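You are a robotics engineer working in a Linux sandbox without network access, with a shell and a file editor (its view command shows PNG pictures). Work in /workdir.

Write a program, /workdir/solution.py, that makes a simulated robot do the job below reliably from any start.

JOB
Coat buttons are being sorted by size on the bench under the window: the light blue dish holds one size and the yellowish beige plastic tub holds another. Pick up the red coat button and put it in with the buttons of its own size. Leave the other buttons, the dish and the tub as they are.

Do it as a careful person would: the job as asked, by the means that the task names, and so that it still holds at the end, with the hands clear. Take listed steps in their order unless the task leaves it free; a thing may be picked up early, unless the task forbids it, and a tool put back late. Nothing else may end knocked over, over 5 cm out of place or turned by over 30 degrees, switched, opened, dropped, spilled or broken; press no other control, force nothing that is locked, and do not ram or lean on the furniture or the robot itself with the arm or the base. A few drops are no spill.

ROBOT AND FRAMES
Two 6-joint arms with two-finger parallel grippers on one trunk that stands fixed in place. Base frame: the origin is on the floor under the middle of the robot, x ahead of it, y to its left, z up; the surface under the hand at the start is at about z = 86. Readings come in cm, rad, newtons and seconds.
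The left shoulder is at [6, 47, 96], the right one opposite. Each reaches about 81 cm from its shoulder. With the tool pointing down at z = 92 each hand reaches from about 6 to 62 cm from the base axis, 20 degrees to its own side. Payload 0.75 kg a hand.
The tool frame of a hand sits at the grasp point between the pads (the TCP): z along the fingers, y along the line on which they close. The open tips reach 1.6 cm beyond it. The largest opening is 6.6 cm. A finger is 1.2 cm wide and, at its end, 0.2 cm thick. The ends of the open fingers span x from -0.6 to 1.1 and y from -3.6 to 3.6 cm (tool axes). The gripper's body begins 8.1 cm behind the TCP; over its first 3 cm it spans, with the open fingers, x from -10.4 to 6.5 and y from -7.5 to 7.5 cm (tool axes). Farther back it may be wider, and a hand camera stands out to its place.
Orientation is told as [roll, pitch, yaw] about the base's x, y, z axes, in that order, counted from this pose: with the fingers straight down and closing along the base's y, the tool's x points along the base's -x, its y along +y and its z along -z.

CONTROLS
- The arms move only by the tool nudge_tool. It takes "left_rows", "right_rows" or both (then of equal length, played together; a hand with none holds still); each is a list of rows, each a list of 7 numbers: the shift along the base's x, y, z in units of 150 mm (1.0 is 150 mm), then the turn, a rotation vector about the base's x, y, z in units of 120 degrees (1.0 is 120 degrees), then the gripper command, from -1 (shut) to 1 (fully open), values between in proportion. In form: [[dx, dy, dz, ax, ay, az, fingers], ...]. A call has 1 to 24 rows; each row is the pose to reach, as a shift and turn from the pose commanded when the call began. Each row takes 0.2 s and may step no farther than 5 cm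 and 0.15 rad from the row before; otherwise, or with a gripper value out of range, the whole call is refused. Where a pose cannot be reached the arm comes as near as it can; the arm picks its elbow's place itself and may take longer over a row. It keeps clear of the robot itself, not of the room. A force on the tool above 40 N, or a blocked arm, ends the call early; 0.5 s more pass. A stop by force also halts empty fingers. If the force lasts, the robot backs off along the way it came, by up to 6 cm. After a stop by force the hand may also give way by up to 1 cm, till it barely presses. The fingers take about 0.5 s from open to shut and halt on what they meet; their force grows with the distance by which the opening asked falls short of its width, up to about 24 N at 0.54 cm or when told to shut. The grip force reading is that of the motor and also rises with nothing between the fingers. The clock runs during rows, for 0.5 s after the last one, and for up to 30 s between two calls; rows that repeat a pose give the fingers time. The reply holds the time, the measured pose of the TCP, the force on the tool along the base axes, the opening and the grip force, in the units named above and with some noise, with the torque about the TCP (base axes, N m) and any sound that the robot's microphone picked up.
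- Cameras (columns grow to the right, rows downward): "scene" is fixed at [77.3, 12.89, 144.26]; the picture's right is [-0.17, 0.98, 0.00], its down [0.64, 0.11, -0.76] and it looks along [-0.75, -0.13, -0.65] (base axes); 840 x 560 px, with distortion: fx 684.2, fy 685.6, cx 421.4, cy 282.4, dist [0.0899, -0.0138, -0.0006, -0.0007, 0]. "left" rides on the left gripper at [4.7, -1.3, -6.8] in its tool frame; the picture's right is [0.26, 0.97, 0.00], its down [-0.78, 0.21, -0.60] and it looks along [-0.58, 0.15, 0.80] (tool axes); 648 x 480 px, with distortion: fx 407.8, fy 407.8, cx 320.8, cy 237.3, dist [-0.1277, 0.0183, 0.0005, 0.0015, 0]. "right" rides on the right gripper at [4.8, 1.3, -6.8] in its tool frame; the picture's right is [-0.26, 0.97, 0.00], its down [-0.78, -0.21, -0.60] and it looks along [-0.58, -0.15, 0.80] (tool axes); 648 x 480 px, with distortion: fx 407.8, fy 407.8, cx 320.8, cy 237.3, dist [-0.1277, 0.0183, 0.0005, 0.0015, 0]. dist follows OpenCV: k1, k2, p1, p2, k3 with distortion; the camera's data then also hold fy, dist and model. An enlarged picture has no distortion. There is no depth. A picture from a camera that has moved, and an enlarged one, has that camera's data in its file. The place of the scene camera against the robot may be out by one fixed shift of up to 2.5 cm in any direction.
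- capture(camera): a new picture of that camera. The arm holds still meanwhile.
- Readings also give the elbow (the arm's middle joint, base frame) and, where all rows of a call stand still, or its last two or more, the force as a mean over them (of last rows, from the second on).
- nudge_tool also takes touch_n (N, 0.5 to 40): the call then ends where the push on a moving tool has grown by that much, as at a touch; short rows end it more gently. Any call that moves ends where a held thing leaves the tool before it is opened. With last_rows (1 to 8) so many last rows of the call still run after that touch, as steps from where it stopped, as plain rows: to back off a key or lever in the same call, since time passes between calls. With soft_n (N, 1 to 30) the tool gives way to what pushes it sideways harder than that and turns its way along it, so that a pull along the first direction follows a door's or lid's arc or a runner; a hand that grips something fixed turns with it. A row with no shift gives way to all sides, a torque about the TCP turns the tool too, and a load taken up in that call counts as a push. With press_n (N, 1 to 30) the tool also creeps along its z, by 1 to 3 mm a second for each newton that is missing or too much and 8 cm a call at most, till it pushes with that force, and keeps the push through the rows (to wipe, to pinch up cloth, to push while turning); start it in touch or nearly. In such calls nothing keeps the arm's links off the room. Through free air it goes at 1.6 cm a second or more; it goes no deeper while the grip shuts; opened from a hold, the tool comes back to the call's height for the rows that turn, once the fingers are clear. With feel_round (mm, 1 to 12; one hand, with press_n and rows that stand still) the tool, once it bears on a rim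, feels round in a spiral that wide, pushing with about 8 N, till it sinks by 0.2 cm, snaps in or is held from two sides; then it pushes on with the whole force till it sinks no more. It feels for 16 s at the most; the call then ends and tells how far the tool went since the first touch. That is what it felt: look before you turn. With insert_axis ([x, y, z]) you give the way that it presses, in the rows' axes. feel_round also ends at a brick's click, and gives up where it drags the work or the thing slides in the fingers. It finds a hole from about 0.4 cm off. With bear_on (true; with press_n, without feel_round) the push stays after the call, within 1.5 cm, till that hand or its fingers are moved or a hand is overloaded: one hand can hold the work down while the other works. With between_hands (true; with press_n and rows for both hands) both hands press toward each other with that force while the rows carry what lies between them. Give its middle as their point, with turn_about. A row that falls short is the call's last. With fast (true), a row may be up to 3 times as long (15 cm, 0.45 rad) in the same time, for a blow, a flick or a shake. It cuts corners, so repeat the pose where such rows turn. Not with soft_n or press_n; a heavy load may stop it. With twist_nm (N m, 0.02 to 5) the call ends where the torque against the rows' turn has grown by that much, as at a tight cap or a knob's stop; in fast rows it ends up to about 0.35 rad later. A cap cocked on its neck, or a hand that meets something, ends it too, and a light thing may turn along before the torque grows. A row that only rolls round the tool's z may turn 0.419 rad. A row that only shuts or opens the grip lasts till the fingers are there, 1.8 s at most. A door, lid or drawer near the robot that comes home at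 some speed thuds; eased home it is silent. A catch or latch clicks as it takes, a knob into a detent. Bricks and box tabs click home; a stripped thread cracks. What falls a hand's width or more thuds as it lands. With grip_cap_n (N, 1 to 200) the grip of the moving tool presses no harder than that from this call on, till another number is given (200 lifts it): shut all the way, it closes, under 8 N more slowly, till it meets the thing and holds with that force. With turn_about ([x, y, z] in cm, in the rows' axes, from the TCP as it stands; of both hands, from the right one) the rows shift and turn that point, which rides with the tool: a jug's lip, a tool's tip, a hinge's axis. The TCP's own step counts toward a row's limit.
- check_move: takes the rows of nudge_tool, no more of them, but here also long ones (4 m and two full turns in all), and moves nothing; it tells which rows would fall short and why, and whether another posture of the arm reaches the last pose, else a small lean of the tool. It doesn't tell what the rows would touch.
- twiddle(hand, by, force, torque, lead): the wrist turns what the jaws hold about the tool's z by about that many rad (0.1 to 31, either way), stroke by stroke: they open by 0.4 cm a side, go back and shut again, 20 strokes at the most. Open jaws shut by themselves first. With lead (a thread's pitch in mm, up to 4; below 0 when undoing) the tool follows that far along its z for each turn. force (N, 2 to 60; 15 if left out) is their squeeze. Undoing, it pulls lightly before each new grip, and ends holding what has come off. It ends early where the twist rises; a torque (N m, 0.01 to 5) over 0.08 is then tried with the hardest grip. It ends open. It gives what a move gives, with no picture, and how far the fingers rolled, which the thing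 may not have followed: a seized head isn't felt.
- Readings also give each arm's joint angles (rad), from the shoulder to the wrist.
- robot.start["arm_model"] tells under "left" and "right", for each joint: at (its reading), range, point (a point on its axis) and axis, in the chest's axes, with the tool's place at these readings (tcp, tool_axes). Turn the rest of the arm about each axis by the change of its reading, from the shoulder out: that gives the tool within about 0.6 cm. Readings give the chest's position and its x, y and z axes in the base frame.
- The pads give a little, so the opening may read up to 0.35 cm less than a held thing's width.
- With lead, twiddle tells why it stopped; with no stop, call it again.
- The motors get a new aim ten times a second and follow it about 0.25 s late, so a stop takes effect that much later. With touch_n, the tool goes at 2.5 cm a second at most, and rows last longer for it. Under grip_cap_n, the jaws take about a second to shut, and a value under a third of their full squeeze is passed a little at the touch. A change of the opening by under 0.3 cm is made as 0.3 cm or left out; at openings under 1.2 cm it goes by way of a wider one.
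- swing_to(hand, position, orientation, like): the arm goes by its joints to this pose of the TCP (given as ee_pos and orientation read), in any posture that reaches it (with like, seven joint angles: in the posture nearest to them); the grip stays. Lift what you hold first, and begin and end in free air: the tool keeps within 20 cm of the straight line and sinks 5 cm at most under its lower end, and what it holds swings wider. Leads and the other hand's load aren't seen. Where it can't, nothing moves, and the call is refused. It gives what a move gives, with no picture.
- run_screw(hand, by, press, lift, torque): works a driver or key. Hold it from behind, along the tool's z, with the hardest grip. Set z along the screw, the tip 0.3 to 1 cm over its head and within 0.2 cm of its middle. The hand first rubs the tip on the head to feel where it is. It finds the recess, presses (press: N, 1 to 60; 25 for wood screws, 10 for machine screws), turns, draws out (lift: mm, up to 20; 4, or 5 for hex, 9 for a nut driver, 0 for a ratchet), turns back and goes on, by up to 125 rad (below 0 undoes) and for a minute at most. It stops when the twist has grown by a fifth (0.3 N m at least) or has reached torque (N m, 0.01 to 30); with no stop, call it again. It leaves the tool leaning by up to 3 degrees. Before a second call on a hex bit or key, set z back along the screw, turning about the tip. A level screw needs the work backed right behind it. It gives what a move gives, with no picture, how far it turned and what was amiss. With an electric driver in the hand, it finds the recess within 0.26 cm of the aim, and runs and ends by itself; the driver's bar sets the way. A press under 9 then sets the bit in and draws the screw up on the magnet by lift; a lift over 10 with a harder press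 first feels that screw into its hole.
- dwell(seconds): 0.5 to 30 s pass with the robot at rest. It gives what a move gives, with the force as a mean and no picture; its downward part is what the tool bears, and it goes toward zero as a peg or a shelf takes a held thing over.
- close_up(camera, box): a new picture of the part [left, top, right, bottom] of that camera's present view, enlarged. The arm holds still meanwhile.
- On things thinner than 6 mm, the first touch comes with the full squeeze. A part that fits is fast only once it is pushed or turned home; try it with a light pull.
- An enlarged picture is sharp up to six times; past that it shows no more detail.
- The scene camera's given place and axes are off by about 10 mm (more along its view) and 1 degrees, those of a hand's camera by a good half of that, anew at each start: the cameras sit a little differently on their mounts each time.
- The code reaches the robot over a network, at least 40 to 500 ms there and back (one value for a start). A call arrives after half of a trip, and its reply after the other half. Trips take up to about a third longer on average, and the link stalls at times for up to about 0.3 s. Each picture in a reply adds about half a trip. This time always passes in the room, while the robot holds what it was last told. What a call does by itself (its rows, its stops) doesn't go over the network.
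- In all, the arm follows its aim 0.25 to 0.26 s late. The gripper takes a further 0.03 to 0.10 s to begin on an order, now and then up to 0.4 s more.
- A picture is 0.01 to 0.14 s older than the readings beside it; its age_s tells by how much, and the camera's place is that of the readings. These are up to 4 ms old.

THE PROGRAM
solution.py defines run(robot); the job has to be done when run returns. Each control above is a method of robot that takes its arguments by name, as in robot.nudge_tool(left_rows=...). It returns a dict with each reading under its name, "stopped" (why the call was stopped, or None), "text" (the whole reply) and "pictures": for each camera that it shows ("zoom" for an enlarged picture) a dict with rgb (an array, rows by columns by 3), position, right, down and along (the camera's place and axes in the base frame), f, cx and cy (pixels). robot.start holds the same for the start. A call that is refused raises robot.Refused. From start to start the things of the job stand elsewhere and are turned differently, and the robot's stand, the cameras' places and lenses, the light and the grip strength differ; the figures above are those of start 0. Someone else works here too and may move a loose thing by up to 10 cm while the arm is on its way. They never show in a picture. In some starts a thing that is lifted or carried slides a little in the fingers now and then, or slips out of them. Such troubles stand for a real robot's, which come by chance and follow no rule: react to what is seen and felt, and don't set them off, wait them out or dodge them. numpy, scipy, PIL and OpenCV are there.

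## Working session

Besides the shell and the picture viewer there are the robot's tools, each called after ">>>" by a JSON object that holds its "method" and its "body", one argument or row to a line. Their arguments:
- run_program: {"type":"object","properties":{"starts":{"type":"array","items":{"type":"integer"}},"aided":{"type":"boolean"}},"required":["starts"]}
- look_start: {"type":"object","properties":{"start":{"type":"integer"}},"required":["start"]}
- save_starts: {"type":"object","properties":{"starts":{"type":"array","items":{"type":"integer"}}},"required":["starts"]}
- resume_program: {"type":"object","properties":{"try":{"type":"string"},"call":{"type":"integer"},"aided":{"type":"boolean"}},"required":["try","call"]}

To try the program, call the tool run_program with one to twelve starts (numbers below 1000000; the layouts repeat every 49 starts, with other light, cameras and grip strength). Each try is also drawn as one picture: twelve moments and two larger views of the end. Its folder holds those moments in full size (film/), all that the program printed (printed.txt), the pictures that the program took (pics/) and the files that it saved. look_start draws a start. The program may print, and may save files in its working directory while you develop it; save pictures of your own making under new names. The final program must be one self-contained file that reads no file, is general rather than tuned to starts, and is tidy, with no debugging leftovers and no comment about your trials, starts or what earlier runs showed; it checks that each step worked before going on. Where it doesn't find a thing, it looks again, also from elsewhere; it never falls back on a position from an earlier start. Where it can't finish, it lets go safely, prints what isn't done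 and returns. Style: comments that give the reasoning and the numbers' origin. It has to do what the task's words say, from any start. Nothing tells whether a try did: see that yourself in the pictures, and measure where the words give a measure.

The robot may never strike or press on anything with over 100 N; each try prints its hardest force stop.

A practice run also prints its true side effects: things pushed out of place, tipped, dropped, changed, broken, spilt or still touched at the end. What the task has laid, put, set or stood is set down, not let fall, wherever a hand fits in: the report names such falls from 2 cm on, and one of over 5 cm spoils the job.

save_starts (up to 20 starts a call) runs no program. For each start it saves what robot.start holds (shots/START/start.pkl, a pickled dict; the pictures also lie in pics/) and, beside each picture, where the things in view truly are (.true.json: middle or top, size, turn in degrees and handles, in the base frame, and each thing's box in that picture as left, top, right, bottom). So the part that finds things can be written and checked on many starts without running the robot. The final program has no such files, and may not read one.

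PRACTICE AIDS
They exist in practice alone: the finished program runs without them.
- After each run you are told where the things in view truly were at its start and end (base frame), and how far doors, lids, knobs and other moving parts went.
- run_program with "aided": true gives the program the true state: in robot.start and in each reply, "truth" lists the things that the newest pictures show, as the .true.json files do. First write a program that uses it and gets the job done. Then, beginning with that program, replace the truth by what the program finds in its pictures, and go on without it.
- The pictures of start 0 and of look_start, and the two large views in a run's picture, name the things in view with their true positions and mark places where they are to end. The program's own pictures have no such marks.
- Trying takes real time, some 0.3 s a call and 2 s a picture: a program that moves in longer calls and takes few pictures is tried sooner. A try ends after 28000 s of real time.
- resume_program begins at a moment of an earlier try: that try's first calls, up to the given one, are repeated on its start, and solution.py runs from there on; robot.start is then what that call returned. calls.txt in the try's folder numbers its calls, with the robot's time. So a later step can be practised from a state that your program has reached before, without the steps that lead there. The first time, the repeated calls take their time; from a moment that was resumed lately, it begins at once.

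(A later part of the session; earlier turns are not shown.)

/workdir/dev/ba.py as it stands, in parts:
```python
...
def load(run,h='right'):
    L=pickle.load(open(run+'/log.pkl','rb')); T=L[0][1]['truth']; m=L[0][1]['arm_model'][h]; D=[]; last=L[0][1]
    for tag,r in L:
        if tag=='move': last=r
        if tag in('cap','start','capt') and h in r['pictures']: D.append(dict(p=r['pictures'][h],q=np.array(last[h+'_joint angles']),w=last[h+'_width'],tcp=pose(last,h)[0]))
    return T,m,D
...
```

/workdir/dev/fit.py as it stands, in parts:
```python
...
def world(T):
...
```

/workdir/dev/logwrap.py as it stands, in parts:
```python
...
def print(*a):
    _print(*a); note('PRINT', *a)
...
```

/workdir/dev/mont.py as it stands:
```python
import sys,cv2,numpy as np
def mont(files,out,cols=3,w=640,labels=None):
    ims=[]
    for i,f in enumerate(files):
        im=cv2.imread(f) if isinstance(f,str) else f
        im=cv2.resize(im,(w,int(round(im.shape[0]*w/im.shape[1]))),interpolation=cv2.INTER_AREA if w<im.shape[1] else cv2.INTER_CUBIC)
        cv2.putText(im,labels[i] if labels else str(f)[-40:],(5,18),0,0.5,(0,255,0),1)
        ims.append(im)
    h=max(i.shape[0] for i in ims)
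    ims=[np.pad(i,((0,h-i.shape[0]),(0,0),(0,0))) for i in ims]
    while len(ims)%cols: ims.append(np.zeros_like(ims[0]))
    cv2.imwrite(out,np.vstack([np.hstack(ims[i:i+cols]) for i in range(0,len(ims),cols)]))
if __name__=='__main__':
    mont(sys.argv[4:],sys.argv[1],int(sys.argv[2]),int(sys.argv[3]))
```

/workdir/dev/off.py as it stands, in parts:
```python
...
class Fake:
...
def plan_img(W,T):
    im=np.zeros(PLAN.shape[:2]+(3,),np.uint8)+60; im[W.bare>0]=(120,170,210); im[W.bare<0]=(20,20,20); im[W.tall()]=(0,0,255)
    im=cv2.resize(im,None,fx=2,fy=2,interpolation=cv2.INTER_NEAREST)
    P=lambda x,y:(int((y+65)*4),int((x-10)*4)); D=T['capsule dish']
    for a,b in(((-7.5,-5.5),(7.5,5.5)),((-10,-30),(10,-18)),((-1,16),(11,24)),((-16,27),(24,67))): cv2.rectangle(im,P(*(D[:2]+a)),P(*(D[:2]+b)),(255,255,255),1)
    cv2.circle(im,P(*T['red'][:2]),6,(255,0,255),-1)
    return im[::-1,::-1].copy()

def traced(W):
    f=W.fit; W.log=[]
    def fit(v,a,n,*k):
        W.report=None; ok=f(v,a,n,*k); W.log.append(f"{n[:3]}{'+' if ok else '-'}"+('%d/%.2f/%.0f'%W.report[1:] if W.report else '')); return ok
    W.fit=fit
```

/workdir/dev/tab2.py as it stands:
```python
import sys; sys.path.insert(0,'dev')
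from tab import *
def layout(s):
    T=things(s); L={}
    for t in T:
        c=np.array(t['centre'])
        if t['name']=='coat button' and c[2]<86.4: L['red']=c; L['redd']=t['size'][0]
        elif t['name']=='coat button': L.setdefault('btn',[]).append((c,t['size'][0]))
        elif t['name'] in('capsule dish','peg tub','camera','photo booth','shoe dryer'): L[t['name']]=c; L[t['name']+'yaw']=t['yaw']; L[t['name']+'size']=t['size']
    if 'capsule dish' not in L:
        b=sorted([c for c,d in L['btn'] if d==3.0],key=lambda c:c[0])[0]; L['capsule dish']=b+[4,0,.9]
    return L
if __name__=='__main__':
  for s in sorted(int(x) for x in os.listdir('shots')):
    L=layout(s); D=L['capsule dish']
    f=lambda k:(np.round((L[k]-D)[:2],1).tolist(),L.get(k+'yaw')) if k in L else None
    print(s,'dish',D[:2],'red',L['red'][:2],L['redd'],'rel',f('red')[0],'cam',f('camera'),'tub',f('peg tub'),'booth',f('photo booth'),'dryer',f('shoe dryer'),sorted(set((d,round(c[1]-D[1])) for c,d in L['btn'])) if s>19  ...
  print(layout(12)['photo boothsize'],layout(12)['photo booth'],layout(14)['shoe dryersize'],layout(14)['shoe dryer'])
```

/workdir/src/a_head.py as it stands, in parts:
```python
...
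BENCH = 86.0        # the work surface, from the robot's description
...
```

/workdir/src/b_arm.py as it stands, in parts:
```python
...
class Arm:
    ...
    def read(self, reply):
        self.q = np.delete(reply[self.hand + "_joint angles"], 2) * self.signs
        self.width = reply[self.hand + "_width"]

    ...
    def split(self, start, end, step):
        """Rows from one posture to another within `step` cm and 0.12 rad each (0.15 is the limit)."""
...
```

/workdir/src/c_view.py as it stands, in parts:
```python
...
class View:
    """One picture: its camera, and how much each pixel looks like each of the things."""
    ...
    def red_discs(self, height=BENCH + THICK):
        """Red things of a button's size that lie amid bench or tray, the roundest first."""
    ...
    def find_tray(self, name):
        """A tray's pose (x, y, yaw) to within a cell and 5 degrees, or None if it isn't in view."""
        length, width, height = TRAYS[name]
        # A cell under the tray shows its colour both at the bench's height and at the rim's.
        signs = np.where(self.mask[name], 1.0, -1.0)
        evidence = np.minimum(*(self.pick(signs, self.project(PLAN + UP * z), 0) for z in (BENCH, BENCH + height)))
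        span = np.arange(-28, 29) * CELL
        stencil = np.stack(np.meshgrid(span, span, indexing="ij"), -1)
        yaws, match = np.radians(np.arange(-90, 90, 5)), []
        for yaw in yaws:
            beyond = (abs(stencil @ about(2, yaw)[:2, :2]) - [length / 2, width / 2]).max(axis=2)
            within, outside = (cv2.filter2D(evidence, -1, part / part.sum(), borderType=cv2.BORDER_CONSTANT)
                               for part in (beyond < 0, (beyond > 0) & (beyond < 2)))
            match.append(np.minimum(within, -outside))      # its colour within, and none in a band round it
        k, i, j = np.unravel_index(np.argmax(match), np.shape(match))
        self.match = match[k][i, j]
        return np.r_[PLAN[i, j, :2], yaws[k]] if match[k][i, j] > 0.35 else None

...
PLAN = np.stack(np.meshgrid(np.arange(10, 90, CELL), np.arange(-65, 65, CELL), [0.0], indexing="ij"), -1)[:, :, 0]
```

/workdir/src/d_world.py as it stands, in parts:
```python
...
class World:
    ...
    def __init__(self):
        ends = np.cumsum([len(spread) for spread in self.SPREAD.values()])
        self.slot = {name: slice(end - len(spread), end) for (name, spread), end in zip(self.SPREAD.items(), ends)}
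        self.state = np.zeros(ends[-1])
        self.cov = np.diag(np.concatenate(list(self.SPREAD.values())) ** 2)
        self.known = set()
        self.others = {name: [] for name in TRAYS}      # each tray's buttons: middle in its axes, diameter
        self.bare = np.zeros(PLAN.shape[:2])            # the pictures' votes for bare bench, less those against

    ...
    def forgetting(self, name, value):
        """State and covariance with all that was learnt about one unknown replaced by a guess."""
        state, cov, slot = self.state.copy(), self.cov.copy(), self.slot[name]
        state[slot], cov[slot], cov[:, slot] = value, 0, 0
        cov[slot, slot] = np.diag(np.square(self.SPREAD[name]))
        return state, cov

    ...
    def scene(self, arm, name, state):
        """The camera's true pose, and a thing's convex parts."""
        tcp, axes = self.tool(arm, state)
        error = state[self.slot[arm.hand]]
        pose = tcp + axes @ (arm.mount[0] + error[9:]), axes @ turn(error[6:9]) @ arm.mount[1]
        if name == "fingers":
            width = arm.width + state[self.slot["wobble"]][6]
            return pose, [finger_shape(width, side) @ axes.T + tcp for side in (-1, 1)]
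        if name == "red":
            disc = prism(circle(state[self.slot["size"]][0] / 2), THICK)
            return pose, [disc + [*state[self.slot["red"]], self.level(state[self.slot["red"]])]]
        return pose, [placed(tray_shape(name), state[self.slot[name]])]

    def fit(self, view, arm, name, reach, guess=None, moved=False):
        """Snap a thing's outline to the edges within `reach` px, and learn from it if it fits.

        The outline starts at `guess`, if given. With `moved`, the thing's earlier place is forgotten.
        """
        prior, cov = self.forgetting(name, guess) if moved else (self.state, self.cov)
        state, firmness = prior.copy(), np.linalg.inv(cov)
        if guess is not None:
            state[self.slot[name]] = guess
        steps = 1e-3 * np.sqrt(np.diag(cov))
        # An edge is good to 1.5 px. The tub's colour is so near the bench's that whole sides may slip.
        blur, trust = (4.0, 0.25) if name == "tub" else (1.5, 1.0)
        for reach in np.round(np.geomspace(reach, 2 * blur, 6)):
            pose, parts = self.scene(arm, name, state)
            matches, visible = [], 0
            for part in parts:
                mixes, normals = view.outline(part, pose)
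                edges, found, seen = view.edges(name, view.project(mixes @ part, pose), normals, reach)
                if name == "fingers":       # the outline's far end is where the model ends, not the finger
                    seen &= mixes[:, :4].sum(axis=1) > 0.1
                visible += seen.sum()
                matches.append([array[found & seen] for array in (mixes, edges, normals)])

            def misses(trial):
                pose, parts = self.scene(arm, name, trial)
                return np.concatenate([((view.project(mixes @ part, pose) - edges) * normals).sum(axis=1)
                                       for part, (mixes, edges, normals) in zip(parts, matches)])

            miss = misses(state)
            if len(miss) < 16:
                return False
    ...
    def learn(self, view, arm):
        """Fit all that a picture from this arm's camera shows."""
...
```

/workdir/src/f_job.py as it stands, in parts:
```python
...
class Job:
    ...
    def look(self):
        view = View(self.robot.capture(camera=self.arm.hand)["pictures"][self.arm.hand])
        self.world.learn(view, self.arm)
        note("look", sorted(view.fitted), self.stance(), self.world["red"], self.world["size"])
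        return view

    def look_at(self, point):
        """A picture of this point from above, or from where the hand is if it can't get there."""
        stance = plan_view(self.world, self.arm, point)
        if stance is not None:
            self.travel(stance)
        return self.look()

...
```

```bash
cd /workdir; cat src/e_plan.py src/f_job.py
```

```text
# ---------------------------------------------------------------------------------------------
# Choosing stances

def stances_at(arm, points, leans):
    """All headings and these leans at these points, and how little each is liked.

    A heading straight out from the shoulder would put the spin at the end of its range. Turned 0.3 rad
    toward straight ahead, the hand trails back to the bench's front edge, where nothing stands.
    """
    offsets = np.r_[-0.8:-0.1:0.15, 0.2:1.2:0.1]
    index, offset, lean = (grid.ravel() for grid in np.meshgrid(np.arange(len(points)), offsets, leans))
    out = points[index] - arm.shoulder
    stances = np.c_[points[index], np.arctan2(out[:, 1], out[:, 0]) + arm.side * offset, lean]
    return stances, ((offset - 0.3) / 0.3) ** 2, index


def crowding(world, arm, stances, opening, carrying):
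    """A penalty for each stance: for what comes near hand and forearm; infinite if out of reach."""
    tcp, axes = tool_pose(stances)
    q = world.posture(arm, tcp, axes)
    able = arm.allows(q)
    if arm.holding:
        able &= q[:, 5] * arm.q[5] > 0      # the spin's other end is a whole turn of the hand away
    tcp, axes, (elbow, wrist) = tcp[able], axes[able], arm.chain(q[able])[:2]
    fingers = [finger_shape(opening, side, length)[4:] for side in (-1, 1) for length in (0, 1, 2, 3, 4.5, 6, 8)]
    fingers, body = (tcp[:, None] + shape @ np.swapaxes(axes, 1, 2) for shape in (np.vstack(fingers), BODY))
    if carrying:
        rim = np.c_[circle(world["size"][0] / 2, 8), np.zeros(8)]
        fingers = np.concatenate([fingers, stances[able, None, :3] + rim], axis=1)
    forearm = np.linspace(wrist, elbow, 6, axis=1)
    # Wanted: 1 cm from what has been measured to the millimetre; 7 cm from the foot of a tall thing,
    # which may stand out higher up, and 3 cm more for the thickness of the forearm.
    low = np.minimum(world.low_room(np.concatenate([fingers, body], axis=1)).min(axis=1),
                     body[..., 2].min(axis=1) - BENCH - 0.6)
    taken = world.tall()
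    tall = np.minimum(distance_to(taken, body).min(axis=1), distance_to(taken, forearm).min(axis=1) - 3)
    penalty = np.full(len(stances), np.inf)
    penalty[able] = np.where(low > 0.1, (np.maximum(1 - low, 0) / 0.25) ** 2 + (np.maximum(7 - tall, 0) / 1.5) ** 2,
                             np.inf)
    return penalty


def plan_view(world, arm, point):
    """A stance at travelling height that shows this point on the bench between the fingertips."""
    stances, cost, _ = stances_at(arm, np.array([[*point, BENCH]]), np.radians(np.arange(28, 61, 2)))
    sight = tool_pose(stances)[1] @ (TIP + [0.5, 0, 0] - arm.mount[0])
    stances[:, :3] += sight * (TRAVEL - BENCH) / sight[:, 2:]
    # Looking outward, toward the window, brings glare.
    cost += ((stances[:, 4] - np.radians(28)) / np.radians(10)) ** 2 + crowding(world, arm, stances, OPEN, False)
    return stances[cost.argmin()] if np.isfinite(cost.min()) else None


def plan_contact(world, arm, points, dislike, carrying):
    """The best stance with the fingertips down at one of these points, and its cost (infinite if none)."""
    stances, cost, index = stances_at(arm, points, np.radians(np.arange(16, 42, 2)))
    # The more upright the pads, the more of their edge meets a low rim; only reach calls for more lean.
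    cost += dislike[index] + ((stances[:, 4] - np.radians(18)) / np.radians(8)) ** 2
    opening = world["size"][0] + PLAY
    for height, weight in ((0, 1.0), (HOVER, 0.5)):
        open_yet = np.isfinite(cost)
        cost[open_yet] += weight * crowding(world, arm, raised(stances[open_yet], height), opening, carrying)
    return stances[cost.argmin()], cost.min()


def plan_pick(world, arm):
    return plan_contact(world, arm, np.array([[*world["red"], world.level(world["red"])]]), np.zeros(1), False)


def plan_place(world, arm, tray):
    """Where to lay the button in a tray: on free floor, as near the middle as reach allows."""
    spots = np.array(list(itertools.product(np.arange(-5, 6), np.arange(-3, 4), [FLOOR])))
    return plan_contact(world, arm, placed(spots, world[tray]), (spots[:, :2] ** 2).sum(axis=1) / 4, True)


def plan_handover(world, arm, other):
    """Where to lay the button on open bench, in easy reach of the other arm."""
    spots = PLAN[::4, ::4].reshape(-1, 3) + UP * BENCH
    room = np.minimum(distance_to(world.bare <= 0, spots), world.tray_room(spots))
    way = np.linalg.norm(spots[:, :2] - world["red"], axis=1)
    # At 66 cm from its shoulder an arm needs no more than the lean it likes best.
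    dislike = (np.maximum(np.linalg.norm((spots - other.shoulder)[:, :2], axis=1) - 66, 0) ** 2
               + np.maximum(7 - room, 0) ** 2 + way / 5)
    best = np.argsort(np.where(room > 3.5, dislike, np.inf))[:20]
    return plan_contact(world, arm, spots[best], np.where(room > 3.5, dislike, np.inf)[best], True)


# ---------------------------------------------------------------------------------------------
# The job

class Job:
    # Points to look at in a search: views about 40 cm wide that tile the bench, from the middle outward.
    SEARCH = [(48, -12), (64, -10), (46, 8), (32, -12), (62, 10), (58, -32), (38, -32), (30, 10)]

    def __init__(self, robot):
        self.robot, self.world = robot, World()
        self.arms = {hand: Arm(robot, hand) for hand in HANDS}
        self.arm = self.arms["right"]       # the one at work
        for hand, arm in self.arms.items():
            self.world.fit_fingers(View(robot.start["pictures"][hand]), arm)

    @property
    def other(self):
        return next(arm for arm in self.arms.values() if arm is not self.arm)

    # Moving

    def stance(self):
        tcp, axes = self.world.tool(self.arm)
        return np.r_[tcp + axes @ TIP, np.arctan2(axes[1, 0], axes[0, 0]), np.arcsin(axes[2, 0])]

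    def posture(self, stance):
        return self.world.posture(self.arm, *tool_pose(stance))

    def go(self, stance, within=0.5, step=2.5):
        """Move the fingertips in a straight line, slowly if they hold the button."""
        now = self.stance()
        count = int(np.linalg.norm(stance[:3] - now[:3]) / 5) + 1
        path = self.posture(np.linspace(now, stance, count + 1)[1:])
        self.arm.follow(list(path), min(step, 1.25) if self.arm.holding else step)
        self.arm.settle(path[-1], within)
        if np.linalg.norm(self.stance()[:3] - stance[:3]) > within + 1.5:
            raise Setback("the hand did not get where it was sent")

    def rise(self, height=HOVER):
        now = self.stance()
        if now[2] < BENCH + height - 1:
            self.go(raised(now, BENCH + height - now[2]), within=1.5)

    def travel(self, stance):
        """Swing by the joints to a stance well above the bench."""
        self.rise()
        q = self.posture(stance)
        # A long spin sweeps the housing round, so it is done first, where the hand is known to be free.
        spun = [np.r_[self.arm.q[:5], q[5]]] if abs(q[5] - self.arm.q[5]) > 1 else []
        self.arm.follow(spun + [q])
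        self.arm.settle(q, 1.5)

    def fold(self, arm):
        """Lift a hand a little and fold its arm away, over the robot's own stand."""
        tcp, axes = arm.chain(arm.q)[2:]
        folded = np.array([-1.75 * arm.side, -0.3, 1.7, 0, 1.75, arm.q[5]])
        arm.follow([arm.solve(tcp + [-1.5, 0, 3], axes), folded])

    def touch(self, stance):
        """Lower the fingertips onto what is under them.

        The force readings are mostly friction, so the touch is told by the hand no longer following.
        """
        stalls = 0
        for _ in range(14):
            height = self.stance()[2]
            self.arm.follow([self.posture(np.r_[stance[:2], height - 0.2, stance[3:]])])
            stalls = stalls + 1 if height - self.stance()[2] < 0.08 else 0
            note("touch", self.stance() - stance, stalls)
            # Two steps left undone press with about 5 N; higher up it can only be friction.
            if stalls >= (2 if height < stance[2] + 0.3 else 4):
                return self.stance()[2] - stance[2]
        raise Setback("the fingertips met nothing")

    # Looking

    def look(self):
        view = View(self.robot.capture(camera=self.arm.hand)["pictures"][self.arm.hand])
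        self.world.learn(view, self.arm)
        note("look", sorted(view.fitted), self.stance(), self.world["red"], self.world["size"])
        return view

    def look_at(self, point):
        """A picture of this point from above, or from where the hand is if it can't get there."""
        stance = plan_view(self.world, self.arm, point)
        if stance is not None:
            self.travel(stance)
        return self.look()

    def views_of(self, name):
        """Pictures from right above a thing, wherever it is now: each from elsewhere, while more are wanted."""
        shifts = itertools.cycle([(0, 0), (-4, 3), (4, -3)])
        for point in [None] * (name in self.world.known) + self.SEARCH:
            if point is not None and name not in self.look_at(point).fitted:
                continue
            for shift in itertools.islice(shifts, 3):
                view = self.look_at(self.world[name][:2] + shift)
                if name in view.fitted:
                    yield view

    def find(self, name):
        view = next(self.views_of(name), None)
        if view is None:
            raise Impasse(f"the {'red button' if name == 'red' else name} is nowhere to be seen")
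        return view

    def note_buttons(self, tray, view):
        """Keep the buttons that a picture shows in a tray. True if there are any."""
        pose = self.world[tray]
        found = [(np.r_[(middle - pose[:2]) @ about(2, pose[2])[:2, :2], 0], diameter)
                 for middle, diameter, _ in view.buttons_in(tray, pose)]
        if len(found) >= len(self.world.others[tray]):
            self.world.others[tray] = found
        return bool(found)

    def choose_tray(self):
        """Measure all the buttons, and name the tray that holds the red one's size."""
        for tray in TRAYS:
            any(self.note_buttons(tray, view) for view in self.views_of(tray))
        discs = next(filter(None, (view.red_discs() for view in self.views_of("red"))), None)
        if not discs:
            raise Impasse("the red button is nowhere to be seen")
        size = discs[0][1]
        sizes = {tray: np.median([diameter for _, diameter in found])
                 for tray, found in self.world.others.items() if found}
        print(f"The red button is {size:.1f} cm across;", ", ".join(f"{d:.1f} cm in the {t}" for t, d in sizes.items()))
        misfit = {tray: abs(np.log(diameter / size)) for tray, diameter in sizes.items()}
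        tray = min(misfit, key=misfit.get, default=None)
        # A pixel is 3 % of a button. With one tray unseen, the other has to match by itself.
        if tray is None or misfit[tray] > (0.15 if len(misfit) == 2 else 0.07):
            raise Impasse("no buttons of the red one's size were found")
        return tray

    # Handling

    def choose_arm(self, tray):
        """Put to work the arm that does best at picking up the button and taking it on."""
        def cost(arm):
            # A change of arms and a handover each count like 20 degrees more lean.
            return (plan_pick(self.world, arm)[1] + min(plan_place(self.world, arm, tray)[1], 12)
                    + 3 * (arm is not self.arm))

        costs = {arm: cost(arm) for arm in self.arms.values()}
        note("arms", list(costs.values()))
        best = min(costs, key=costs.get)
        if not np.isfinite(costs[best]):
            raise Impasse("neither hand can get at the red button")
        if best is not self.arm:
            self.fold(self.arm)
            self.arm = best
            # Its errors are learnt from the tray's outline, seen in the middle and then at the side.
            self.look_at(self.world[tray][:2])
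            self.find("red")

    def pick(self):
        world, arm = self.world, self.arm
        stance, cost = plan_pick(world, arm)
        note("pick", stance, cost)
        if not np.isfinite(cost):
            raise Setback("the red button is out of this hand's reach")

        def offset():
            """Look, and tell where the button's middle lies from the fingertips: ahead, and to the left."""
            before = world["red"].copy()
            if "red" not in self.look().fitted or np.linalg.norm(world["red"] - before) > 1.5:
                raise Setback("the red button is no longer where it was")
            stance[:2] = world["red"]
            return (stance - self.stance())[:2] @ about(2, stance[3])[:2, :2]

        self.travel(raised(stance, HOVER))
        offset()
        arm.set_grip(world["size"][0] + PLAY)
        self.go(raised(stance, 5.0))
        offset()
        for _ in range(4):
            self.go(raised(stance, 1.5), within=0.3)
            offset()
            self.go(raised(stance, 0.6), within=0.12, step=0.5)
            height = self.touch(stance)
            ahead, left = offset()
            note("offset", ahead, left, height)
            # The pads' low corners span 1 cm at the rim's height, and the rim has to meet them in the middle.
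            if -0.2 < ahead < 0.35 and abs(left) < PLAY / 2 - 0.15 and height < THICK - 0.1:
                break
        else:
            raise Setback("the fingertips did not come down beside the button")
        arm.set_grip(0)
        note("grip", arm.width)
        # The pads give by up to 0.35 cm.
        if not -0.55 < arm.width - world["size"][0] < 0.4:
            raise Setback("the fingers missed the button")

    def plan_lay(self, tray):
        stance, cost = plan_place(self.world, self.arm, tray)
        if cost > 12 and plan_place(self.world, self.other, tray)[1] < cost:
            stance, cost = plan_handover(self.world, self.arm, self.other)
        note("lay", stance, cost)
        if not np.isfinite(cost):
            raise Impasse(f"neither hand can reach into the {tray}")
        return stance

    def carry(self, stance):
        """Take the button to above this stance, no higher than the rims on the way call for."""
        now = self.stance()
        way = np.linspace(now[:3], stance[:3], 20)
        rims = [TRAYS[name][2] for name in self.world.known & set(TRAYS) if self.world.beyond(name, way).min() < 6]
        height = BENCH + max(rims, default=1.0) + 1.2
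        if now[2] < height - 0.3:
            self.go(raised(now, height - now[2]), within=0.3)
        self.go(raised(stance, height - stance[2]), within=0.4)
        if not self.arm.holding:
            raise Setback("the button slipped out of the fingers")

    def place(self, tray):
        for _ in range(3):
            stance, before = self.plan_lay(tray), self.world[tray].copy()
            self.carry(stance)
            if not self.world.tray_at(stance):
                break
            if tray not in self.look().fitted:
                self.note_buttons(tray, self.find(tray))
            elif np.linalg.norm((self.world[tray] - before) * [1, 1, 5]) < 1.0:
                stance[:2] += (self.world[tray] - before)[:2]
                break
        else:
            raise Setback(f"the {tray} does not stay where it was seen")
        self.go(raised(stance, 0.7), within=0.25, step=0.8)
        if self.touch(stance) > 1.5:
            raise Setback("the button came down on something")
        self.release()

    def release(self):
        self.world["red"][:] = self.stance()[:2]
        self.arm.set_grip(self.arm.width + 0.9)

    def back_off(self):
        """Set down whatever is held, on bare bench, and draw the open hand back."""
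        if self.arm.holding:
            stance, cost = plan_handover(self.world, self.arm, self.arm)
            self.carry(stance)
            self.go(raised(stance, 0.7), within=0.25, step=0.8)
            self.touch(stance)
            self.release()
        self.rise()
        if self.arm.grip < OPEN:
            self.arm.set_grip(OPEN)

    def run(self):
        self.fold(self.other)
        tray = None
        for _ in range(10):
            try:
                self.back_off()
                if tray is None:
                    tray = self.choose_tray()
                else:
                    self.find("red")
                if self.world.tray_at(self.world["red"]) == tray:
                    return print(f"The red button lies in the {tray}.")
                self.choose_arm(tray)
                self.pick()
                self.place(tray)
            except Setback as setback:
                print(f"Trying again: {setback}.")
        raise Impasse("too many attempts failed")


def run(robot):
    job = Job(robot)
    try:
        job.run()
    except (Impasse, Setback, robot.Refused) as reason:
        print(f"Not done: the red button is not with its own size, as {reason}.")
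        try:
            job.back_off()
        except (Setback, robot.Refused) as reason:
            print(f"The hand could not draw back: {reason}.")
```

```bash
cd /workdir; cat dev/off.py dev/logwrap.py dev/build.sh dev/t10.py; ls runs/009_start6 runs/009_start6/pics | head -80; cat runs/009_start6/out.txt | cut -c1-200 | head -150
```

```text
import pickle,numpy as np,sys,os,time,glob,re
sys.path.insert(0,'dev')
from tab2 import layout
from mont import mont
np.set_printoptions(suppress=True,linewidth=200,precision=2)
exec(''.join(open(f).read() for f in sorted(glob.glob('src/[a-z]_*.py'))))
class Fake:
    def __init__(s,start): s.start=start
def draw(W,v,arm,rgb):
    im=rgb[...,::-1].copy(); im[v.hidden]=im[v.hidden]*.7+[60,0,0]
    for n in ['fingers']+[k for k in('dish','tub','red') if k in W.known]:
        pose,parts=W.scene(arm,n,W.state)
        for p in parts:
            m,_=v.outline(p,pose)
            for x,y in v.project(m@p,pose)[::2]:
                if abs(x)+abs(y)<5000: cv2.circle(im,(int(x+.5),int(y+.5)),1,(0,200,0) if n in v.fitted else (0,0,255),-1)
    return im
def plan_img(W,T):
    im=np.zeros(PLAN.shape[:2]+(3,),np.uint8)+60; im[W.bare>0]=(120,170,210); im[W.bare<0]=(20,20,20); im[W.tall()]=(0,0,255)
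    im=cv2.resize(im,None,fx=2,fy=2,interpolation=cv2.INTER_NEAREST)
    P=lambda x,y:(int((y+65)*4),int((x-10)*4)); D=T['capsule dish']
    for a,b in(((-7.5,-5.5),(7.5,5.5)),((-10,-30),(10,-18)),((-1,16),(11,24)),((-16,27),(24,67))): cv2.rectangle(im,P(*(D[:2]+a)),P(*(D[:2]+b)),(255,255,255),1)
    cv2.circle(im,P(*T['red'][:2]),6,(255,0,255),-1)
    return im[::-1,::-1].copy()

def traced(W):
    f=W.fit; W.log=[]
    def fit(v,a,n,*k):
        W.report=None; ok=f(v,a,n,*k); W.log.append(f"{n[:3]}{'+' if ok else '-'}"+('%d/%.2f/%.0f'%W.report[1:] if W.report else '')); return ok
    W.fit=fit


# ---- development only: log every call
_run = run
_out = []
def note(*a):
    _out.append(' '.join(np.array2string(np.asarray(x, float), precision=2, suppress_small=True, max_line_width=200) if isinstance(x, (np.ndarray, float)) or (isinstance(x, list) and x and isinstance(x[0], float)) else str(x) for x in a))
_fit = World.fit
def _f(s, v, a, n, *k):
    s.report = None; ok = _fit(s, v, a, n, *k)
    _fits.append(f"{n[:3]}{'+' if ok else '-'}" + ('%d/%.2f/%.0f' % s.report[1:] if s.report else '')); return ok
_fits = []; World.fit = _f
_learn = World.learn
def _l(s, v, a):
    _fits.clear(); _learn(s, v, a); note('   fits', a.hand, ' '.join(_fits))
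World.learn = _l
_print = print
def print(*a):
    _print(*a); note('PRINT', *a)
def run(robot):
    import pickle
    log = [('start', {}, robot.start)]
    class Wrap:
        start = robot.start; Refused = robot.Refused
        def __getattr__(s, name):
            def call(**kw):
                r = getattr(robot, name)(**kw); log.append((name, kw, r))
                if name == 'capture': note('   call', len(log) - 1)
                return r
            return call
    try: _run(Wrap())
    finally:
        pickle.dump(log, open('log.pkl', 'wb')); open('out.txt', 'w').write('\n'.join(_out) + '\n')
cd /workdir; cat src/[a-z]_*.py dev/logwrap.py > solution.py; python3 -c "import ast;ast.parse(open('solution.py').read())"
exec(open('dev/off.py').read())
ims=[]
for r in sorted(glob.glob('runs/00[78]*')):
    L=pickle.load(open(r+'/log.pkl','rb')); s=int(r.split('start')[1]); T=layout(s); D=T['capsule dish'][:2]
    J=Job(Fake(L[0][2])); W=J.world; arm=J.arm; traced(W)
    for name,kw,rep in L:
        if name=='nudge_tool': arm.read(rep)
        if name=='capture':
            p=rep['pictures']['right']; v=View(p); W.log.clear(); W.learn(v,arm)
            if s==36: print('  ',*W.log,W['dish'],W['red'],np.degrees(W['right'][:6]),np.degrees(W['wobble'][:3]),W['wobble'][3:6])
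    ims.append(plan_img(W,T))
    print(s,W['dish']-[*D,0],W['tub']-[*D,0]+[0,24,0],W['red']-T['red'][:2],W['size'],np.degrees(W['right'][:6]),np.degrees(np.sqrt(np.diag(W.cov))[12:18]))
mont(ims,'dev/m1.png',3,520,['']*len(ims))
runs/009_start6:
calls.txt
film
film.png
log.pkl
out.txt
pics
printed.txt
solution.py

runs/009_start6/pics:
000_left.json
000_left.png
000_right.json
000_right.png
000_scene.json
000_scene.png
008_right.json
008_right.png
012_right.json
012_right.png
017_right.json
017_right.png
022_right.json
022_right.png
026_right.json
026_right.png
030_right.json
030_right.png
034_right.json
034_right.png
043_right.json
043_right.png
051_right.json
051_right.png
056_right.json
056_right.png
059_right.json
059_right.png
061_right.json
061_right.png
066_right.json
066_right.png
069_right.json
069_right.png
075_right.json
075_right.png
081_right.json
081_right.png
099_right.json
099_right.png
   call 6
   fits right fin+138/0.93/0 dis+160/0.94/2
look ['dish', 'fingers'] [ 49.92 -14.23 110.78   0.37   0.52] [0. 0.] [0.]
   call 9
   fits right fin+138/0.99/0 dis+209/1.00/4 red+26/1.00/0
look ['dish', 'fingers', 'red'] [ 47.17  -6.33 110.54   0.13   0.59] [36.23  1.23] [2.77]
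   call 13
   fits right fin+138/0.93/0 dis+129/0.84/6 red+18/1.00/3
look ['dish', 'fingers', 'red'] [ 36.04 -16.45 111.7   -0.05   0.95] [35.85  1.04] [2.81]
   call 17
   fits right fin+138/0.99/0 dis+208/1.00/2 red-
look ['dish', 'fingers'] [ 54.46 -11.07 110.45  -0.24   0.83] [35.96  0.87] [2.81]
   call 20
   fits right fin+138/0.91/0 dis+101/1.00/0 red+26/1.00/0
look ['dish', 'fingers', 'red'] [ 44.53   2.75 111.12   0.65   0.66] [35.87  0.87] [2.81]
   call 23
   fits right fin-138/0.73/0 dis+96/0.92/3 red+26/1.00/2
look ['dish', 'red'] [ 26.96 -17.64 111.28   0.32   0.74] [35.88  1.14] [2.81]
   call 26
   fits right fin+138/0.82/0 dis+158/0.99/1 red-
look ['dish', 'fingers'] [ 53.39   1.72 109.5    0.5    0.93] [35.91  1.08] [2.81]
   call 33
   fits right fin+138/0.99/0 dis+135/1.00/5 tub-156/0.74/0 red- red- red-
look ['dish', 'fingers'] [ 49.31 -43.09 110.72   0.61   0.98] [36.01  1.09] [2.81]
   call 38
   fits right fin+138/0.88/0 dis+172/0.94/5 tub-228/0.53/0 red+26/0.92/1
look ['dish', 'fingers', 'red'] [ 31.58 -37.32 110.92   0.23   0.76] [36.04  1.14] [2.81]
   call 42
   fits right fin-138/0.67/0 dis+70/1.00/3 red+17/1.00/1
look ['dish', 'red'] [ 31.65   6.98 111.2    0.88   0.57] [36.    1.12] [2.82]
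   call 44
   fits right fin-138/0.72/0 dis+128/0.98/2 red+26/1.00/0
look ['dish', 'red'] [ 37.95  -1.33 110.58   0.71   0.48] [35.98  1.11] [2.82]
PRINT The red button is 3.0 cm across; 3.0 cm in the dish
arms [7.65 1.92]
pick [35.98  1.11 86.    0.71  0.31] 0.
   call 46
   fits right fin+138/0.80/0 dis+108/0.88/4 red+50/1.00/6
look ['dish', 'fingers', 'red'] [33.71 -1.33 97.8   0.71  0.3 ] [35.95  1.01] [2.84]
   call 50
   fits right fin+128/0.75/0 dis+90/0.96/4 red+74/1.00/1
look ['dish', 'fingers', 'red'] [35.01  0.02 90.53  0.72  0.31] [35.93  0.96] [2.84]
   call 52
   fits right fin+128/0.97/0 dis+86/1.00/1 red+98/1.00/3
look ['dish', 'fingers', 'red'] [35.63  0.75 87.68  0.71  0.31] [35.88  0.95] [2.83]
touch [-0.03 -0.1   0.06 -0.   -0.01] 0
touch [ 0.05  0.09  0.07 -0.    0.  ] 1
touch [ 0.02  0.07 -0.01 -0.    0.01] 2
   call 57
   fits right fin+128/0.80/0 dis+79/0.97/1 red+98/0.94/3
look ['dish', 'fingers', 'red'] [35.86  1.04 86.03  0.71  0.32] [35.83  0.94] [2.83]
offset -0.08 -0.06 -0.01
grip 2.74
lay [48.66 -3.67 86.4   0.39  0.38] 1.9
   call 62
   fits right fin+123/0.83/0 dis+167/1.00/3
look ['dish', 'fingers'] [47.47 -3.88 90.61  0.39  0.39] [35.82  0.9 ] [2.83]
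touch [ 0.29 -0.05  0.79  0.    0.01] 1
touch [0.23 0.07 0.74 0.   0.01] 2
touch [-0.16  0.04  0.47 -0.01 -0.  ] 0
touch [-0.1   0.13  0.34 -0.    0.  ] 0
touch [-0.03  0.11  0.34  0.    0.  ] 1
touch [ 0.05 -0.01  0.12  0.    0.  ] 0
touch [ 0.04 -0.02  0.11  0.    0.  ] 1
touch [ 0.02  0.    0.09 -0.   -0.  ] 2
   call 77
   fits right fin+138/0.97/0 dis+207/1.00/10 red+26/1.00/0
look ['dish', 'fingers', 'red'] [ 47.84  -6.75 111.13   0.09   0.57] [48.75 -3.78] [2.83]
PRINT The red button lies in the dish.
```

```bash
cd /workdir; python3 dev/mont.py dev/m1.png 3 560 runs/009_start6/pics/000_scene.png runs/009_start6/pics/008_right.png runs/009_start6/pics/012_right.png runs/009_start6/pics/017_right.png runs/009_start6/pics/022_right.png runs/009_start6/pics/034_right.png runs/009_start6/pics/043_right.png runs/009_start6/pics/051_right.png runs/009_start6/pics/081_right.png; cat runs/009_start6/calls.txt | head -30
```

```text
1 3.8 s nudge_tool
2 8.8 s nudge_tool
3 13.8 s nudge_tool
4 15.4 s nudge_tool
5 17.0 s nudge_tool
6 17.5 s capture
7 20.2 s nudge_tool
8 21.8 s nudge_tool
9 22.3 s capture
10 25.7 s nudge_tool
11 27.3 s nudge_tool
12 28.9 s nudge_tool
13 29.3 s capture
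14 32.8 s nudge_tool
15 34.3 s nudge_tool
16 35.9 s nudge_tool
17 36.5 s capture
18 39.8 s nudge_tool
19 41.4 s nudge_tool
20 41.9 s capture
21 45.9 s nudge_tool
22 47.5 s nudge_tool
23 48.1 s capture
24 52.3 s nudge_tool
25 53.9 s nudge_tool
26 54.4 s capture
27 59.9 s nudge_tool
28 64.9 s nudge_tool
29 70.0 s nudge_tool
30 71.2 s nudge_tool
```

View /workdir/dev/m1.png

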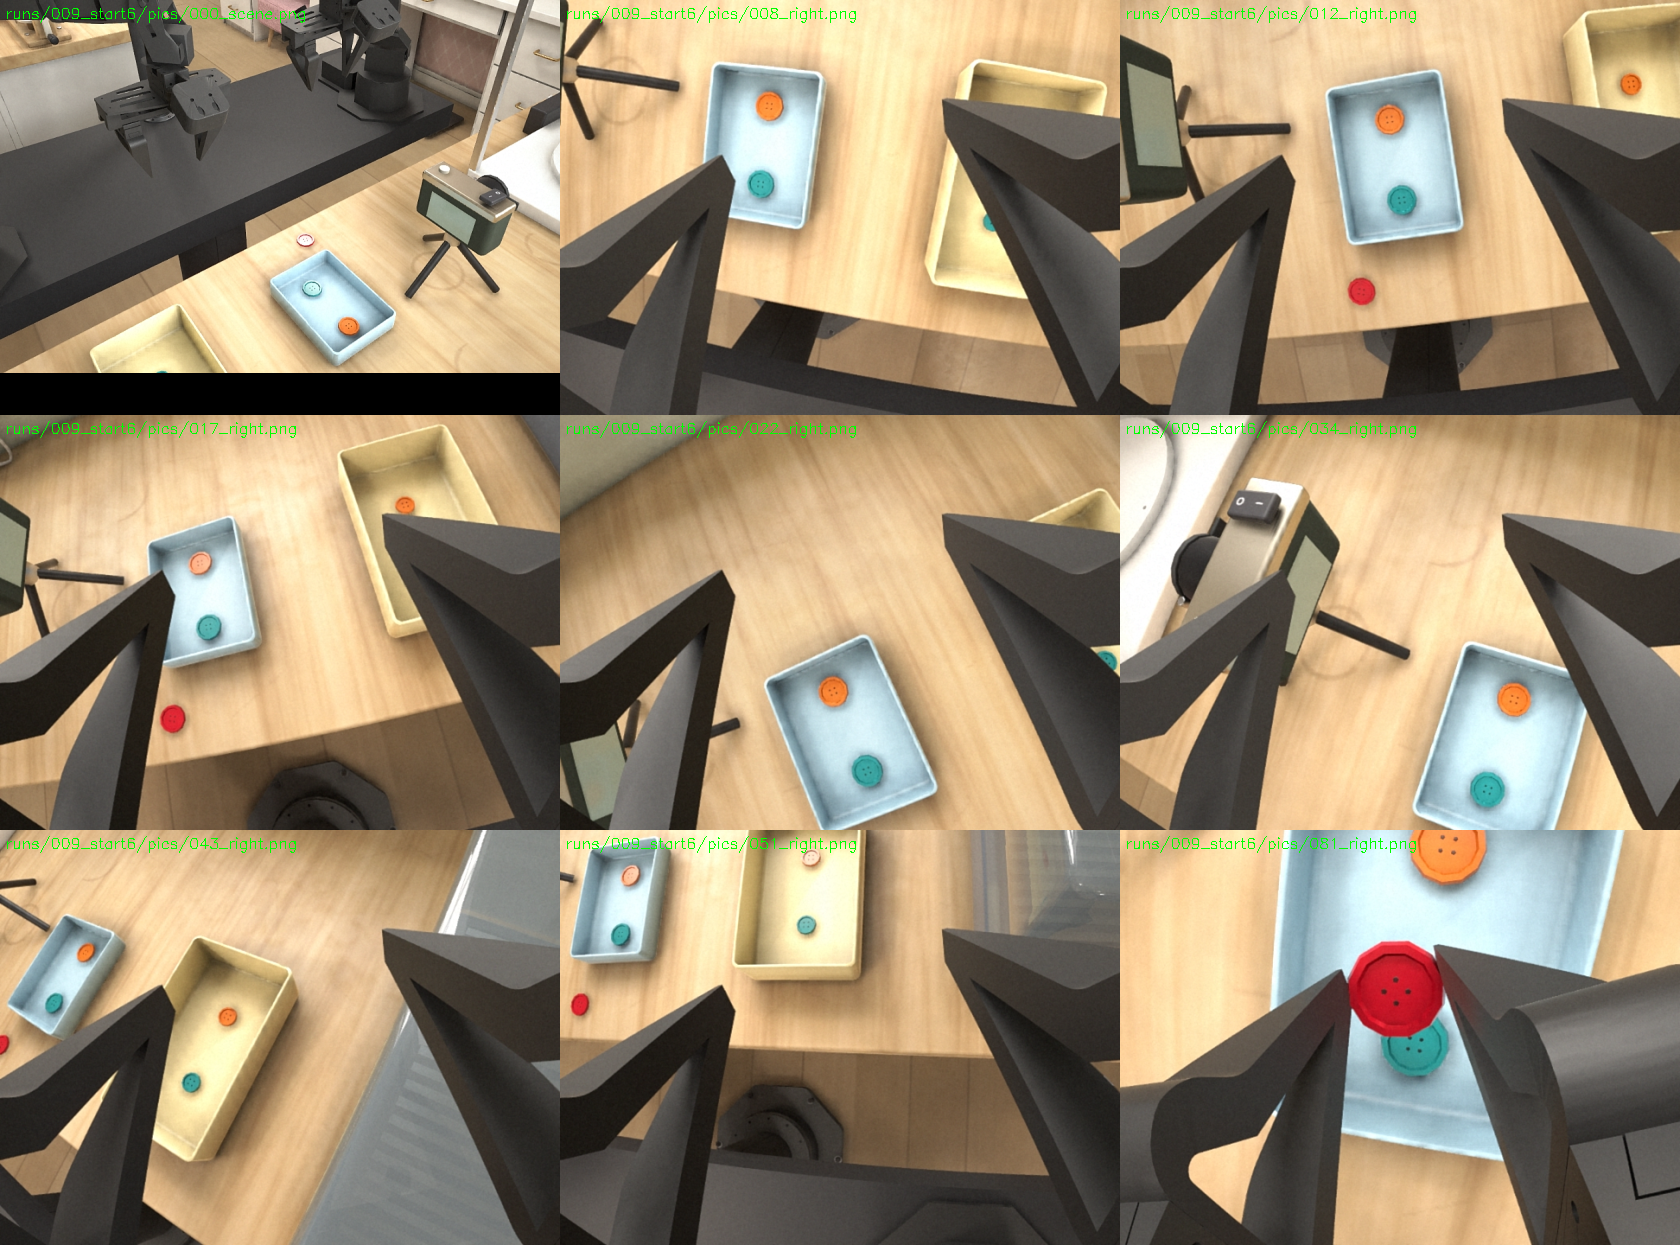

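```bash
cd /workdir; python3 - <<'E'
import re
def sub(f,a,b):
    s=open(f).read(); assert s.count(a)==1,(f,a,s.count(a)); open(f,'w').write(s.replace(a,b))
sub('src/c_view.py','''        """A tray's pose (x, y, yaw) to within a cell and 5 degrees, or None if it isn't in view."""''',
'''        """A tray's likeliest pose (x, y, yaw), to a cell and 5 degrees, and the share of it that shows there."""''')
sub('src/c_view.py','''        self.match = match[k][i, j]
        return np.r_[PLAN[i, j, :2], yaws[k]] if match[k][i, j] > 0.35 else None''',
'''        return np.r_[PLAN[i, j, :2], yaws[k]], match[k][i, j]''')
sub('src/d_world.py','''        self.known = set()
''','''        self.known = set()
        self.glimpses = {}      # where a thing has shown too little of itself to be fitted
''')
sub('src/d_world.py','''        if name == "red":
            discs = view.red_discs()
            guess = discs[0][0] if discs else None
            if discs and name not in self.known:
                self.state, self.cov = self.forgetting("size", discs[0][1])
        else:
            guess = view.find_tray(name)
        tries = [False, True] if name in self.known else [True]
        if guess is not None and any(self.fit(view, arm, name, 28, guess, moved) for moved in tries):
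            self.known.add(name)
''','''        if name == "red":
            guess, size, share = next(iter(view.red_discs()), (None, None, 0))
            if share and name not in self.known:
                self.state, self.cov = self.forgetting("size", size)
        else:
            guess, share = view.find_tray(name)
        note("      anew", name, guess, share)
        tries = [False, True] if name in self.known else [True]
        # A third of a tray holds two sides or more, which fix its pose; a tenth is worth a second look.
        if share > 0.35 and any(self.fit(view, arm, name, 28, guess, moved) for moved in tries):
            self.known.add(name)
        elif share > 0.1:
            self.glimpses[name] = guess[:2]
''')
sub('src/d_world.py','''                if name == "fingers":       # the outline's far end is where the model ends, not the finger
                    seen &= mixes[:, :4].sum(axis=1) > 0.1
''','''                if name == "fingers":       # the outline's far end is where the model ends, not the finger
                    seen &= mixes[:, :4].sum(axis=1) > 0.1
                if name == "tub":           # its foot fades into its shadow
                    seen &= mixes @ part[:, 2] > BENCH + 2.5
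''')
sub('src/f_job.py','''        shifts = itertools.cycle([(0, 0), (-4, 3), (4, -3)])
        for point in [None] * (name in self.world.known) + self.SEARCH:
            if point is not None and name not in self.look_at(point).fitted:
                continue
            for shift in itertools.islice(shifts, 3):
                view = self.look_at(self.world[name][:2] + shift)
                if name in view.fitted:
                    yield view
''','''        world, search = self.world, iter(self.SEARCH)
        misses = 0 if name in world.known else 2
        for shift in [(0, 0), (-4, 3), (4, -3)] * 5:
            if misses < 2:
                point = world[name][:2] + shift
            elif name in world.glimpses:
                point = world.glimpses.pop(name)
            elif (point := next(search, None)) is None:
                return
            view = self.look_at(point)
            misses = 0 if name in view.fitted else misses + 1
            if misses == 0 and np.linalg.norm(world[name][:2] - point) < 7:
                yield view
''')
E
cat > dev/t14.py <<'E'
exec(open('dev/off.py').read())
def note(*a):
    if a[1]=='tub': print('      ',a[1],a[2],round(float(a[3]),2))
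ims=[]
for r in sys.argv[1:]:
    L=pickle.load(open(r+'/log.pkl','rb')); s=int(r.split('start')[1]); T=layout(s); D=T['capsule dish'][:2]
    print(r,'tub',D+[0,-24])
    J=Job(Fake(L[0][2])); W=J.world; traced(W)
    for name,kw,rep in L:
        if name=='nudge_tool': J.arms[list(kw)[0][:-5]].read(rep)
        if name=='capture':
            h=kw['camera']; p=rep['pictures'][h]; v=View(p); W.log.clear(); W.learn(v,J.arms[h])
            print('  ',*W.log,W['tub'])
    ims.append(plan_img(W,T))
mont(ims,'dev/m1.png',3,520,['']*len(ims))
E
python3 dev/t14.py runs/009_start6 runs/008_start25 runs/008_start3 2>&1 | cut -c1-150
```

```text
runs/009_start6 tub [ 48.5 -29. ]
       tub [ 49.5 -26.5   0. ] 0.23
   fin+138/0.93/0 dis+160/0.94/2 [0. 0. 0.]
       tub [ 50.  -27.5   0. ] 0.14
   fin+138/0.99/0 dis+209/1.00/4 red+26/1.00/0 [0. 0. 0.]
       tub [ 49. -29.   0.] 0.31
   fin+138/0.93/0 dis+129/0.84/6 red+18/1.00/3 [0. 0. 0.]
       tub [ 49.  -28.5   0. ] 0.0
   fin+138/0.99/0 dis+208/1.00/2 red- [0. 0. 0.]
       tub [43.   62.5  -1.13] 0.0
   fin+138/0.91/0 dis+101/1.00/0 red+26/1.00/0 [0. 0. 0.]
       tub [ 48.5 -29.    0. ] 0.33
   fin-138/0.73/0 dis+96/0.92/3 red+26/1.00/2 [0. 0. 0.]
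       tub [63.5  -8.5  -1.57] 0.0
   fin+138/0.82/0 dis+158/0.99/1 red- [0. 0. 0.]
       tub [ 48.5 -28.    0. ] 0.37
   fin+138/0.99/0 dis+135/1.00/5 tub+77/1.00/0 red- red- red- [ 48.48 -29.14  -0.01]
   fin+138/0.88/0 dis+172/0.94/5 tub+60/0.98/0 red+26/0.92/1 [ 48.4  -29.17  -0.01]
       tub [32.5  54.   -0.79] 0.0
   fin-138/0.67/0 dis+70/0.99/3 tub- red+17/1.00/1 [ 48.41 -29.17  -0.01]
       tub [ 69.   -12.    -0.52] 0.0
   fin-138/0.72/0 dis+128/0.98/2 tub- red+26/1.00/0 [ 48.41 -29.15  -0.01]
       tub [30.   32.5   1.13] 0.0
   fin+138/0.80/0 dis+108/0.88/4 tub- red+50/1.00/6 [ 48.46 -29.19  -0.01]
       tub [ 32.   -30.     0.09] 0.0
   fin+128/0.75/0 dis+90/0.97/4 tub- red+74/1.00/1 [ 48.5  -29.2   -0.01]
       tub [ 33.  -25.5   0.7] 0.0
   fin+128/0.97/0 dis+86/1.00/1 tub- red+98/1.00/3 [ 48.51 -29.17  -0.01]
       tub [ 33.5 -26.   -1.4] 0.0
   fin+128/0.80/0 dis+79/0.97/1 tub- red+98/0.94/3 [ 48.52 -29.15  -0.01]
       tub [ 47.5 -30.   -1.4] 0.0
   fin+123/0.83/0 dis+167/1.00/3 tub- red- red- red- [ 48.5  -29.18  -0.01]
   fin+138/0.97/0 dis+207/1.00/10 tub+40/0.82/1 red- red- red+26/1.00/0 [ 48.57 -29.17  -0.01]
runs/008_start25 tub [ 41.3 -24. ]
       tub [ 41.5 -23.    0. ] 0.66
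   fin+145/0.86/1 dis+187/0.94/1 tub+144/0.97/1 [ 41.49 -24.05  -0.04]
   fin+145/0.77/0 dis+115/0.95/1 tub+222/1.00/3 [ 41.23 -24.34  -0.03]
   fin-145/0.59/0 dis+210/1.00/3 tub+33/0.82/0 red+26/1.00/0 [ 41.39 -24.11  -0.01]
       tub [61.5  4.5  0. ] 0.04
   fin-145/0.60/0 dis+108/0.94/2 tub- red+26/1.00/1 [ 41.46 -24.16  -0.01]
runs/008_start3 tub [ 45.  -32.6]
       tub [ 45. -34.   0.] 0.11
   fin+164/1.00/0 dis+176/1.00/1 red+26/1.00/0 [0. 0. 0.]
       tub [ 44.5 -31.    0. ] 0.69
   fin+164/0.95/1 dis+160/0.96/8 tub+204/1.00/0 red+22/0.95/5 [ 46.19 -30.7    0.04]
       tub [57.   22.   -0.09] 0.0
   fin+164/1.00/0 dis+229/1.00/0 tub- red+26/1.00/5 [ 46.1  -31.03   0.03]
       tub [20.   60.5  -1.57] 0.0
   fin-164/0.56/0 dis+59/1.00/1 tub- red+26/1.00/8 [ 46.06 -31.26   0.03]
```

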